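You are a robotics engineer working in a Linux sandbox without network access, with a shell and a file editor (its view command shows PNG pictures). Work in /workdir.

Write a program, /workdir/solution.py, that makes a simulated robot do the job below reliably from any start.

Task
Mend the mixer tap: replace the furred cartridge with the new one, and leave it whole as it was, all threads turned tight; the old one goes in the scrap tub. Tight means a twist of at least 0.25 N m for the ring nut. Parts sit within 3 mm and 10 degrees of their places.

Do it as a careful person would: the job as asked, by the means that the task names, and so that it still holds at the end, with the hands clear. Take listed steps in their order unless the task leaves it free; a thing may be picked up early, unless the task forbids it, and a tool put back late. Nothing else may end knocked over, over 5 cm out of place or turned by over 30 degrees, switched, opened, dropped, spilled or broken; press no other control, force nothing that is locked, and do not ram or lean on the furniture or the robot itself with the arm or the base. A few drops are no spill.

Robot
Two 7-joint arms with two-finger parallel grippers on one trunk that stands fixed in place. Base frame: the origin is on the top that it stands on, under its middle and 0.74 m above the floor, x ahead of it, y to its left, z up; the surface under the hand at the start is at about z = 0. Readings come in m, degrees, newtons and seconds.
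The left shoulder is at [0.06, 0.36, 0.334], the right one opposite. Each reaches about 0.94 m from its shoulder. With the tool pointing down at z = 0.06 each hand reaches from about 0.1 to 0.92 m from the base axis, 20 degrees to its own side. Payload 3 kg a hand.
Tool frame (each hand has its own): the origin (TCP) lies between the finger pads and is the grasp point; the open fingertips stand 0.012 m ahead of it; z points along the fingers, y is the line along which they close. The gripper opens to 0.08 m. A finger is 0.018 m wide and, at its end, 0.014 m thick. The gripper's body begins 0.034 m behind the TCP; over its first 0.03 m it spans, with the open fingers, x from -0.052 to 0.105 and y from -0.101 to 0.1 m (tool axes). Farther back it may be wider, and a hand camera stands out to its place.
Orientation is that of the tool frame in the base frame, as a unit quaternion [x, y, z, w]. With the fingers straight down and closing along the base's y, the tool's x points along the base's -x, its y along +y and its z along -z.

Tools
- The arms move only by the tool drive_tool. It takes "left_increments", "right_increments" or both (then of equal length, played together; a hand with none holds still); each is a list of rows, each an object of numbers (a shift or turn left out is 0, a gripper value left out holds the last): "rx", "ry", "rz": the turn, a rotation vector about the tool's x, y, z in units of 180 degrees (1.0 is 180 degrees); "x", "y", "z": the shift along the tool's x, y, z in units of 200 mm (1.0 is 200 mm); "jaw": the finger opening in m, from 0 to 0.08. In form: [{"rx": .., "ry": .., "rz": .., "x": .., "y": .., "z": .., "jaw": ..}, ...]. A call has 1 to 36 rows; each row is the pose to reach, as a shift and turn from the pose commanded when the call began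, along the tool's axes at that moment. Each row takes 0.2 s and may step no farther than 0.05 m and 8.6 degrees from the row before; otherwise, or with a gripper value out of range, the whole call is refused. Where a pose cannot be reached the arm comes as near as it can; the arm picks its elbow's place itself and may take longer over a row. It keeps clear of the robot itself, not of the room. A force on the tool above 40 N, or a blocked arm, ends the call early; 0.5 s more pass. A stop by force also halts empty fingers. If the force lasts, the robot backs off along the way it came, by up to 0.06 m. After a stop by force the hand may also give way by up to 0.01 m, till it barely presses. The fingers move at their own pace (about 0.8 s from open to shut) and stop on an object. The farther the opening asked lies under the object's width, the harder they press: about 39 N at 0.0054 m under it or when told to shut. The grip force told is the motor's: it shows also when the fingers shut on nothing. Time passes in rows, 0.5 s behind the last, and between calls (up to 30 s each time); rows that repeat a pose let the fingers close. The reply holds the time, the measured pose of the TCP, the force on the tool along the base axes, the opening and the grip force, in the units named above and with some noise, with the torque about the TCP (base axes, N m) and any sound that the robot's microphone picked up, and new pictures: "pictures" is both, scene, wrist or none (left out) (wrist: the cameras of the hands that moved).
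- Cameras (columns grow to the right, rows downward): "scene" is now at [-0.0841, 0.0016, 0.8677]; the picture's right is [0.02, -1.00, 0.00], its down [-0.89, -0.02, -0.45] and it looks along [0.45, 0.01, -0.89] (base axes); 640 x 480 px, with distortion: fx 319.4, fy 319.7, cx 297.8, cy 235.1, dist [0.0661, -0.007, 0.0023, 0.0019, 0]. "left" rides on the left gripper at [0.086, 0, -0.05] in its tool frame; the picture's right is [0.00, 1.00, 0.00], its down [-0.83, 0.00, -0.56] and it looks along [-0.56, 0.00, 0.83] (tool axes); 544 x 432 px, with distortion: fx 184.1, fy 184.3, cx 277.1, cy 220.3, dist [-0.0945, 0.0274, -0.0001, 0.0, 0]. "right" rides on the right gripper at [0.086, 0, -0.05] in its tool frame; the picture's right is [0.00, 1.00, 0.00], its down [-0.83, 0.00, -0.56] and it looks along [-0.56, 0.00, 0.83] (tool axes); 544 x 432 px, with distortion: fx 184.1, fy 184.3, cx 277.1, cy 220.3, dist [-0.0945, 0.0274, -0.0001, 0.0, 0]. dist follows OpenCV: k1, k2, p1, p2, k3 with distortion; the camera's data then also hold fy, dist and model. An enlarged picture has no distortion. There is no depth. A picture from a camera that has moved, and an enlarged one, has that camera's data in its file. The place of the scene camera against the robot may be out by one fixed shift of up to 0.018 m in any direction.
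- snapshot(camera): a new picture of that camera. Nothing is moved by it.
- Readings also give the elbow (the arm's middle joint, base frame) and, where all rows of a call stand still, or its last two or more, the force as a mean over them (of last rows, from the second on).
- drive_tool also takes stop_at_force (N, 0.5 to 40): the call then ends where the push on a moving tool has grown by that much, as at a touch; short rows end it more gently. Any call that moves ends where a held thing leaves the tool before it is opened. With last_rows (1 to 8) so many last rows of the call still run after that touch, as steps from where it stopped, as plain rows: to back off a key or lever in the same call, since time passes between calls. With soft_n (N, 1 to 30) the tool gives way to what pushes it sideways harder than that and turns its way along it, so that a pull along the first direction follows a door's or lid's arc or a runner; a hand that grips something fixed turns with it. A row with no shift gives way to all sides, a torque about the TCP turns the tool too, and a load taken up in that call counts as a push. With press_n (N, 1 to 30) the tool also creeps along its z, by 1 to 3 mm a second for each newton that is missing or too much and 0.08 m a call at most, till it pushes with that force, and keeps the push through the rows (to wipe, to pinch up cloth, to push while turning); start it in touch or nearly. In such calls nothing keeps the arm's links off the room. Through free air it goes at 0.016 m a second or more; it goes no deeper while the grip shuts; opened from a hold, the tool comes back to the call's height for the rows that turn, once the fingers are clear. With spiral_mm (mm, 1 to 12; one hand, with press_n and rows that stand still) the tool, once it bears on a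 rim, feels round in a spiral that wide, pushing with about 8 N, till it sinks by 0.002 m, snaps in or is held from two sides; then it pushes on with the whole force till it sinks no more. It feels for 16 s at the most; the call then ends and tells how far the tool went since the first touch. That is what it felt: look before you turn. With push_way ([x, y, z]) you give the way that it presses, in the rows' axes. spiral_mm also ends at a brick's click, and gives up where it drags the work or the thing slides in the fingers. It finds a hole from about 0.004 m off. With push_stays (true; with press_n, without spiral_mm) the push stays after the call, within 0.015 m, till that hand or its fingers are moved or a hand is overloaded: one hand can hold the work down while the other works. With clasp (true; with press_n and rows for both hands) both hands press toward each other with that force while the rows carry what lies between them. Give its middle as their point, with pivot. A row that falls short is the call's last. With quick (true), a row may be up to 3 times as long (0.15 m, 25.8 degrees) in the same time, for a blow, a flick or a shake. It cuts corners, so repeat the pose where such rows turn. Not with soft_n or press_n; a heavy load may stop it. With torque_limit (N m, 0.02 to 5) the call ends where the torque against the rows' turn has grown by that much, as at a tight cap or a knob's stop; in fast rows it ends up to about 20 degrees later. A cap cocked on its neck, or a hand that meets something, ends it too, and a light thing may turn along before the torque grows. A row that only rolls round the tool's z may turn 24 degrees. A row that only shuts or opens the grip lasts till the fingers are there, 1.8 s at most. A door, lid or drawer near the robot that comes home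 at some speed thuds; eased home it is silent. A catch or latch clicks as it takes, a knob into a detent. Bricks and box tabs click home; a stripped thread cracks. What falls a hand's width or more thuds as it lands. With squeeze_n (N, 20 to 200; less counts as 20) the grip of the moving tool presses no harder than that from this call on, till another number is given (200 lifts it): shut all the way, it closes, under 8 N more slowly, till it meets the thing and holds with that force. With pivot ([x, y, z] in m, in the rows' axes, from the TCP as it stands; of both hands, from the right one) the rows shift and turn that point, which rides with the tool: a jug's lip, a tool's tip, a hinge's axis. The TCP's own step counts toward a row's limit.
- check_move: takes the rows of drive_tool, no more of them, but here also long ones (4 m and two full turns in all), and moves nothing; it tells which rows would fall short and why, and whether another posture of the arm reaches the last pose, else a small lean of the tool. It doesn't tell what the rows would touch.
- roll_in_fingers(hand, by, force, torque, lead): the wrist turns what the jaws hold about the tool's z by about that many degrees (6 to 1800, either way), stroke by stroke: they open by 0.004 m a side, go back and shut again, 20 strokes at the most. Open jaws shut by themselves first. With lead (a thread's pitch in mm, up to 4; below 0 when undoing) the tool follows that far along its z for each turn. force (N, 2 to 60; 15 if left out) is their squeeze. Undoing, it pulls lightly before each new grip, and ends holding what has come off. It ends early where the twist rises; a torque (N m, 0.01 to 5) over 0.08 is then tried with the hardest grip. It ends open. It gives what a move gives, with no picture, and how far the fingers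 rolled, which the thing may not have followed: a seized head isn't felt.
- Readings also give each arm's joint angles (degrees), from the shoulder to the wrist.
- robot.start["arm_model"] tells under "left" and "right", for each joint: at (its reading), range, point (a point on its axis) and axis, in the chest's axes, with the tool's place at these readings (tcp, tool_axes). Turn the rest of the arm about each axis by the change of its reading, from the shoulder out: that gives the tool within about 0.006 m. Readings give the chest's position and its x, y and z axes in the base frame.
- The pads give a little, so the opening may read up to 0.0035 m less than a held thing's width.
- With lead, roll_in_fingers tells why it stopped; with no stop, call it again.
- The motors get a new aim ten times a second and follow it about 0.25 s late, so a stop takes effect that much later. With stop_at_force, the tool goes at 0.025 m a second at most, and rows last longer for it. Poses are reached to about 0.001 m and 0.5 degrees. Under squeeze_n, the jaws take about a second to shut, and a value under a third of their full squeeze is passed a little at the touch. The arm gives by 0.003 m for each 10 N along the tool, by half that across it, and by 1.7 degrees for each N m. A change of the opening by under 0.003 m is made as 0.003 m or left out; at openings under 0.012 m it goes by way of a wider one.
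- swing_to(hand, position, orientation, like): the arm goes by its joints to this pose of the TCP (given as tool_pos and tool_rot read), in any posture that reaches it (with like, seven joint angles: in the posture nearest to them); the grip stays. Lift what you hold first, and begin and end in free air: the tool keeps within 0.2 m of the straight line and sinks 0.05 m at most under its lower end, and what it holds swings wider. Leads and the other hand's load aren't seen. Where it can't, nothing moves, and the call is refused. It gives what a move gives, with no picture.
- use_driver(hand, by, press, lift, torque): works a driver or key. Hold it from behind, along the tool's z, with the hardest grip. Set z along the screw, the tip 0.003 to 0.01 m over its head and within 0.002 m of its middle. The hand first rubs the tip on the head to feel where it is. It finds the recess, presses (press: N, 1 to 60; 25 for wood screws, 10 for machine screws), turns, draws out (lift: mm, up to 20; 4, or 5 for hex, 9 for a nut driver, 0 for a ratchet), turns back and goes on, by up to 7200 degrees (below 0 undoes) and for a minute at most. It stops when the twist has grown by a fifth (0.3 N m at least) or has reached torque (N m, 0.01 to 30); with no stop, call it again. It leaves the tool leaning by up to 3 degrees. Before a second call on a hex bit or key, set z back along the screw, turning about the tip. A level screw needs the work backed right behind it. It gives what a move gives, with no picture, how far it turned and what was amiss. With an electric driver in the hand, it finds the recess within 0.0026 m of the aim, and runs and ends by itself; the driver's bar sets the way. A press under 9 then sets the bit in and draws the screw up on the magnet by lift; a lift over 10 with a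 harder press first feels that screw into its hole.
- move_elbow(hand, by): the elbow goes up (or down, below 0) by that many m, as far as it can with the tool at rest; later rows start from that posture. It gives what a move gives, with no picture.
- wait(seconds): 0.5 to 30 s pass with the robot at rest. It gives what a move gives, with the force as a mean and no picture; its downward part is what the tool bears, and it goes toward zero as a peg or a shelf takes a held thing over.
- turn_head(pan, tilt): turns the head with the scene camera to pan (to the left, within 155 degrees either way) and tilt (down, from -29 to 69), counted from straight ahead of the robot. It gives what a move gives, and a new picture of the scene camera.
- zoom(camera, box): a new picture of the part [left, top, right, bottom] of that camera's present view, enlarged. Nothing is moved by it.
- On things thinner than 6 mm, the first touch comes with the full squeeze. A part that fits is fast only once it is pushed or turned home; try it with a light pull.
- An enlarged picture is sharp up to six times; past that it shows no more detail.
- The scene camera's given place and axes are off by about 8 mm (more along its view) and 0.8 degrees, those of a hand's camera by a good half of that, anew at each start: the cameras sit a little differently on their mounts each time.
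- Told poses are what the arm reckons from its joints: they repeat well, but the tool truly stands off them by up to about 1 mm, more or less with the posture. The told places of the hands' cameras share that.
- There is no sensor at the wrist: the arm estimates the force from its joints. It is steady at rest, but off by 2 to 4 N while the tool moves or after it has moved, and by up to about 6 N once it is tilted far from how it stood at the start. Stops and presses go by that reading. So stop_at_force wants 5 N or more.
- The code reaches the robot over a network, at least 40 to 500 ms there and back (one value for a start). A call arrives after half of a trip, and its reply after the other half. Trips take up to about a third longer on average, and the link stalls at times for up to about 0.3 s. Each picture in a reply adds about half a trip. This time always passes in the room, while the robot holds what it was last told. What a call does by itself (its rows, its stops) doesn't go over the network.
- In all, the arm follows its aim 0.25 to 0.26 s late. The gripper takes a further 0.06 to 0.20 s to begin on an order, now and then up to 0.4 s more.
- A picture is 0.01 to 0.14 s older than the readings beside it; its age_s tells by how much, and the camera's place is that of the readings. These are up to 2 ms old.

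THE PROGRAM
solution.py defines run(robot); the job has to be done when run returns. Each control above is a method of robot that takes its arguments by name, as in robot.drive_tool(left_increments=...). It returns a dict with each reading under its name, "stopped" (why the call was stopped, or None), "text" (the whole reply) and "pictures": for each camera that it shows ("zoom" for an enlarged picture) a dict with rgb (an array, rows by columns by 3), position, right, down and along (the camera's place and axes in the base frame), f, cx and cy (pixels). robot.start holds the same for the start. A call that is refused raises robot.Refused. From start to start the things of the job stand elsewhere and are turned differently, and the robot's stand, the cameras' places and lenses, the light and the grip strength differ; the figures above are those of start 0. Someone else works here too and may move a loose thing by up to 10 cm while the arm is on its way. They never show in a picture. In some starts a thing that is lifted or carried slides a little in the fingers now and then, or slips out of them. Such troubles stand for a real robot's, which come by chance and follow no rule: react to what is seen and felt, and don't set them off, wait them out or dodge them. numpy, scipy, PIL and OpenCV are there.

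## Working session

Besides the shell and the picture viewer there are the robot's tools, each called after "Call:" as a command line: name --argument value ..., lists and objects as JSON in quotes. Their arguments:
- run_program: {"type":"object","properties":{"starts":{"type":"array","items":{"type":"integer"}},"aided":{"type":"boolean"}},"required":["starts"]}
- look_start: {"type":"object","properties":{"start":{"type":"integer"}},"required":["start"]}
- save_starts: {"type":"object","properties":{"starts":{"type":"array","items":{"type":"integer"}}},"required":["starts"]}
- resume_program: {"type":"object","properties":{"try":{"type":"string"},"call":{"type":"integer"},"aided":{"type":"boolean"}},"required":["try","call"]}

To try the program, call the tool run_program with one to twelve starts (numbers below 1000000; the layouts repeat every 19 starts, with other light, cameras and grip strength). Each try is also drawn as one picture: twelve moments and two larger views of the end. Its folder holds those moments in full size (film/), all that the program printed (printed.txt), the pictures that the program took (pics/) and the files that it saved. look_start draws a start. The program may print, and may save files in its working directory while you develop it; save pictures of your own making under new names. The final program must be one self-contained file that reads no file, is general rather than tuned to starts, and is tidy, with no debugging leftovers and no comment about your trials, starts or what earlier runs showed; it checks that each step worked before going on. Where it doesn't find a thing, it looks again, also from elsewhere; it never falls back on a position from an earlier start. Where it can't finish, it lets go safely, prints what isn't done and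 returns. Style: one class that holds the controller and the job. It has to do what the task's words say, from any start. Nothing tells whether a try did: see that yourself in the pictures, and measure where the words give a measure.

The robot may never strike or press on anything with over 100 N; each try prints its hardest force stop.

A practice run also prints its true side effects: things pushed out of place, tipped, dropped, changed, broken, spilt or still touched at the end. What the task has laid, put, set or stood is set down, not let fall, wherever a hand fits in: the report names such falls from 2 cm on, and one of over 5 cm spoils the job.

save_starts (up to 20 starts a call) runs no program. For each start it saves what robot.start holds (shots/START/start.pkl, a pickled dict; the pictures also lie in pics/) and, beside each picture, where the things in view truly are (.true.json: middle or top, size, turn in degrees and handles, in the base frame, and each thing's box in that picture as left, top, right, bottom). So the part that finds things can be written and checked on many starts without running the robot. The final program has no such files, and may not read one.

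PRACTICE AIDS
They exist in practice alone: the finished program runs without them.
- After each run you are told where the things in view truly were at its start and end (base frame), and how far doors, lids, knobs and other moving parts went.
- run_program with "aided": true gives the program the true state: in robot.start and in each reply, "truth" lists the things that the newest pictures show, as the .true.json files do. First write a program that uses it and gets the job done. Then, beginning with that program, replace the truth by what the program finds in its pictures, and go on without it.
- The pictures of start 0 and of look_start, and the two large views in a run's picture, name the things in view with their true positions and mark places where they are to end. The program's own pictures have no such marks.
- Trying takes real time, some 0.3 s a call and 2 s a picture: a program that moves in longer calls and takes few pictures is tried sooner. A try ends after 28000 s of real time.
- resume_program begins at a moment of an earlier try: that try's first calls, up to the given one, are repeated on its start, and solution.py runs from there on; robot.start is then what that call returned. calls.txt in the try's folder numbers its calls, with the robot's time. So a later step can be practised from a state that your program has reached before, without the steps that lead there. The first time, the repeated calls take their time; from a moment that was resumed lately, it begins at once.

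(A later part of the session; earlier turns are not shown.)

View /tmp/m.png

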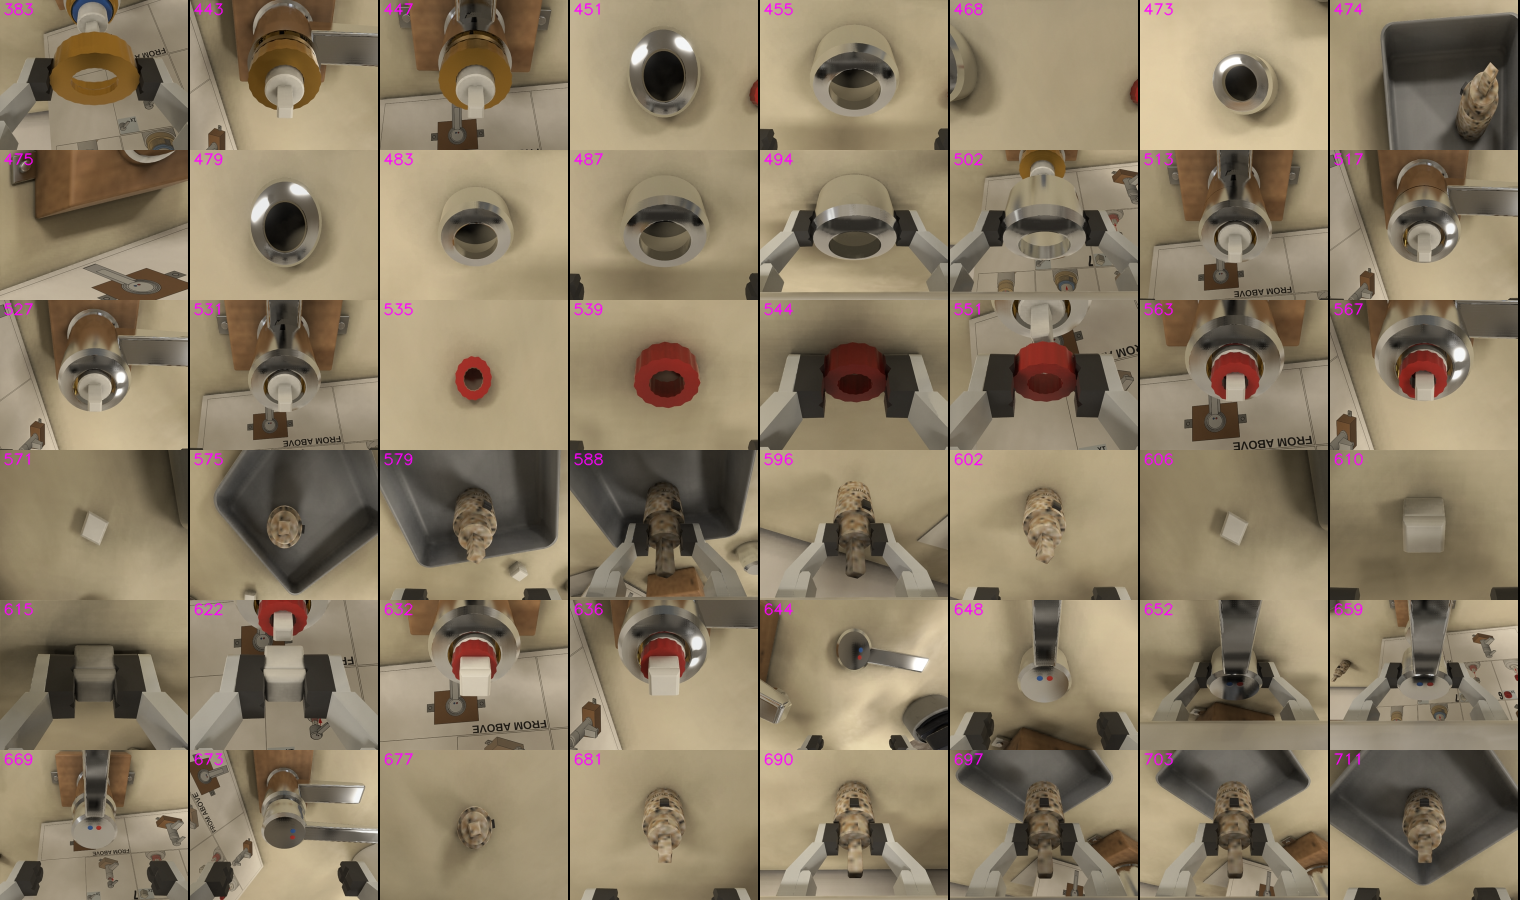

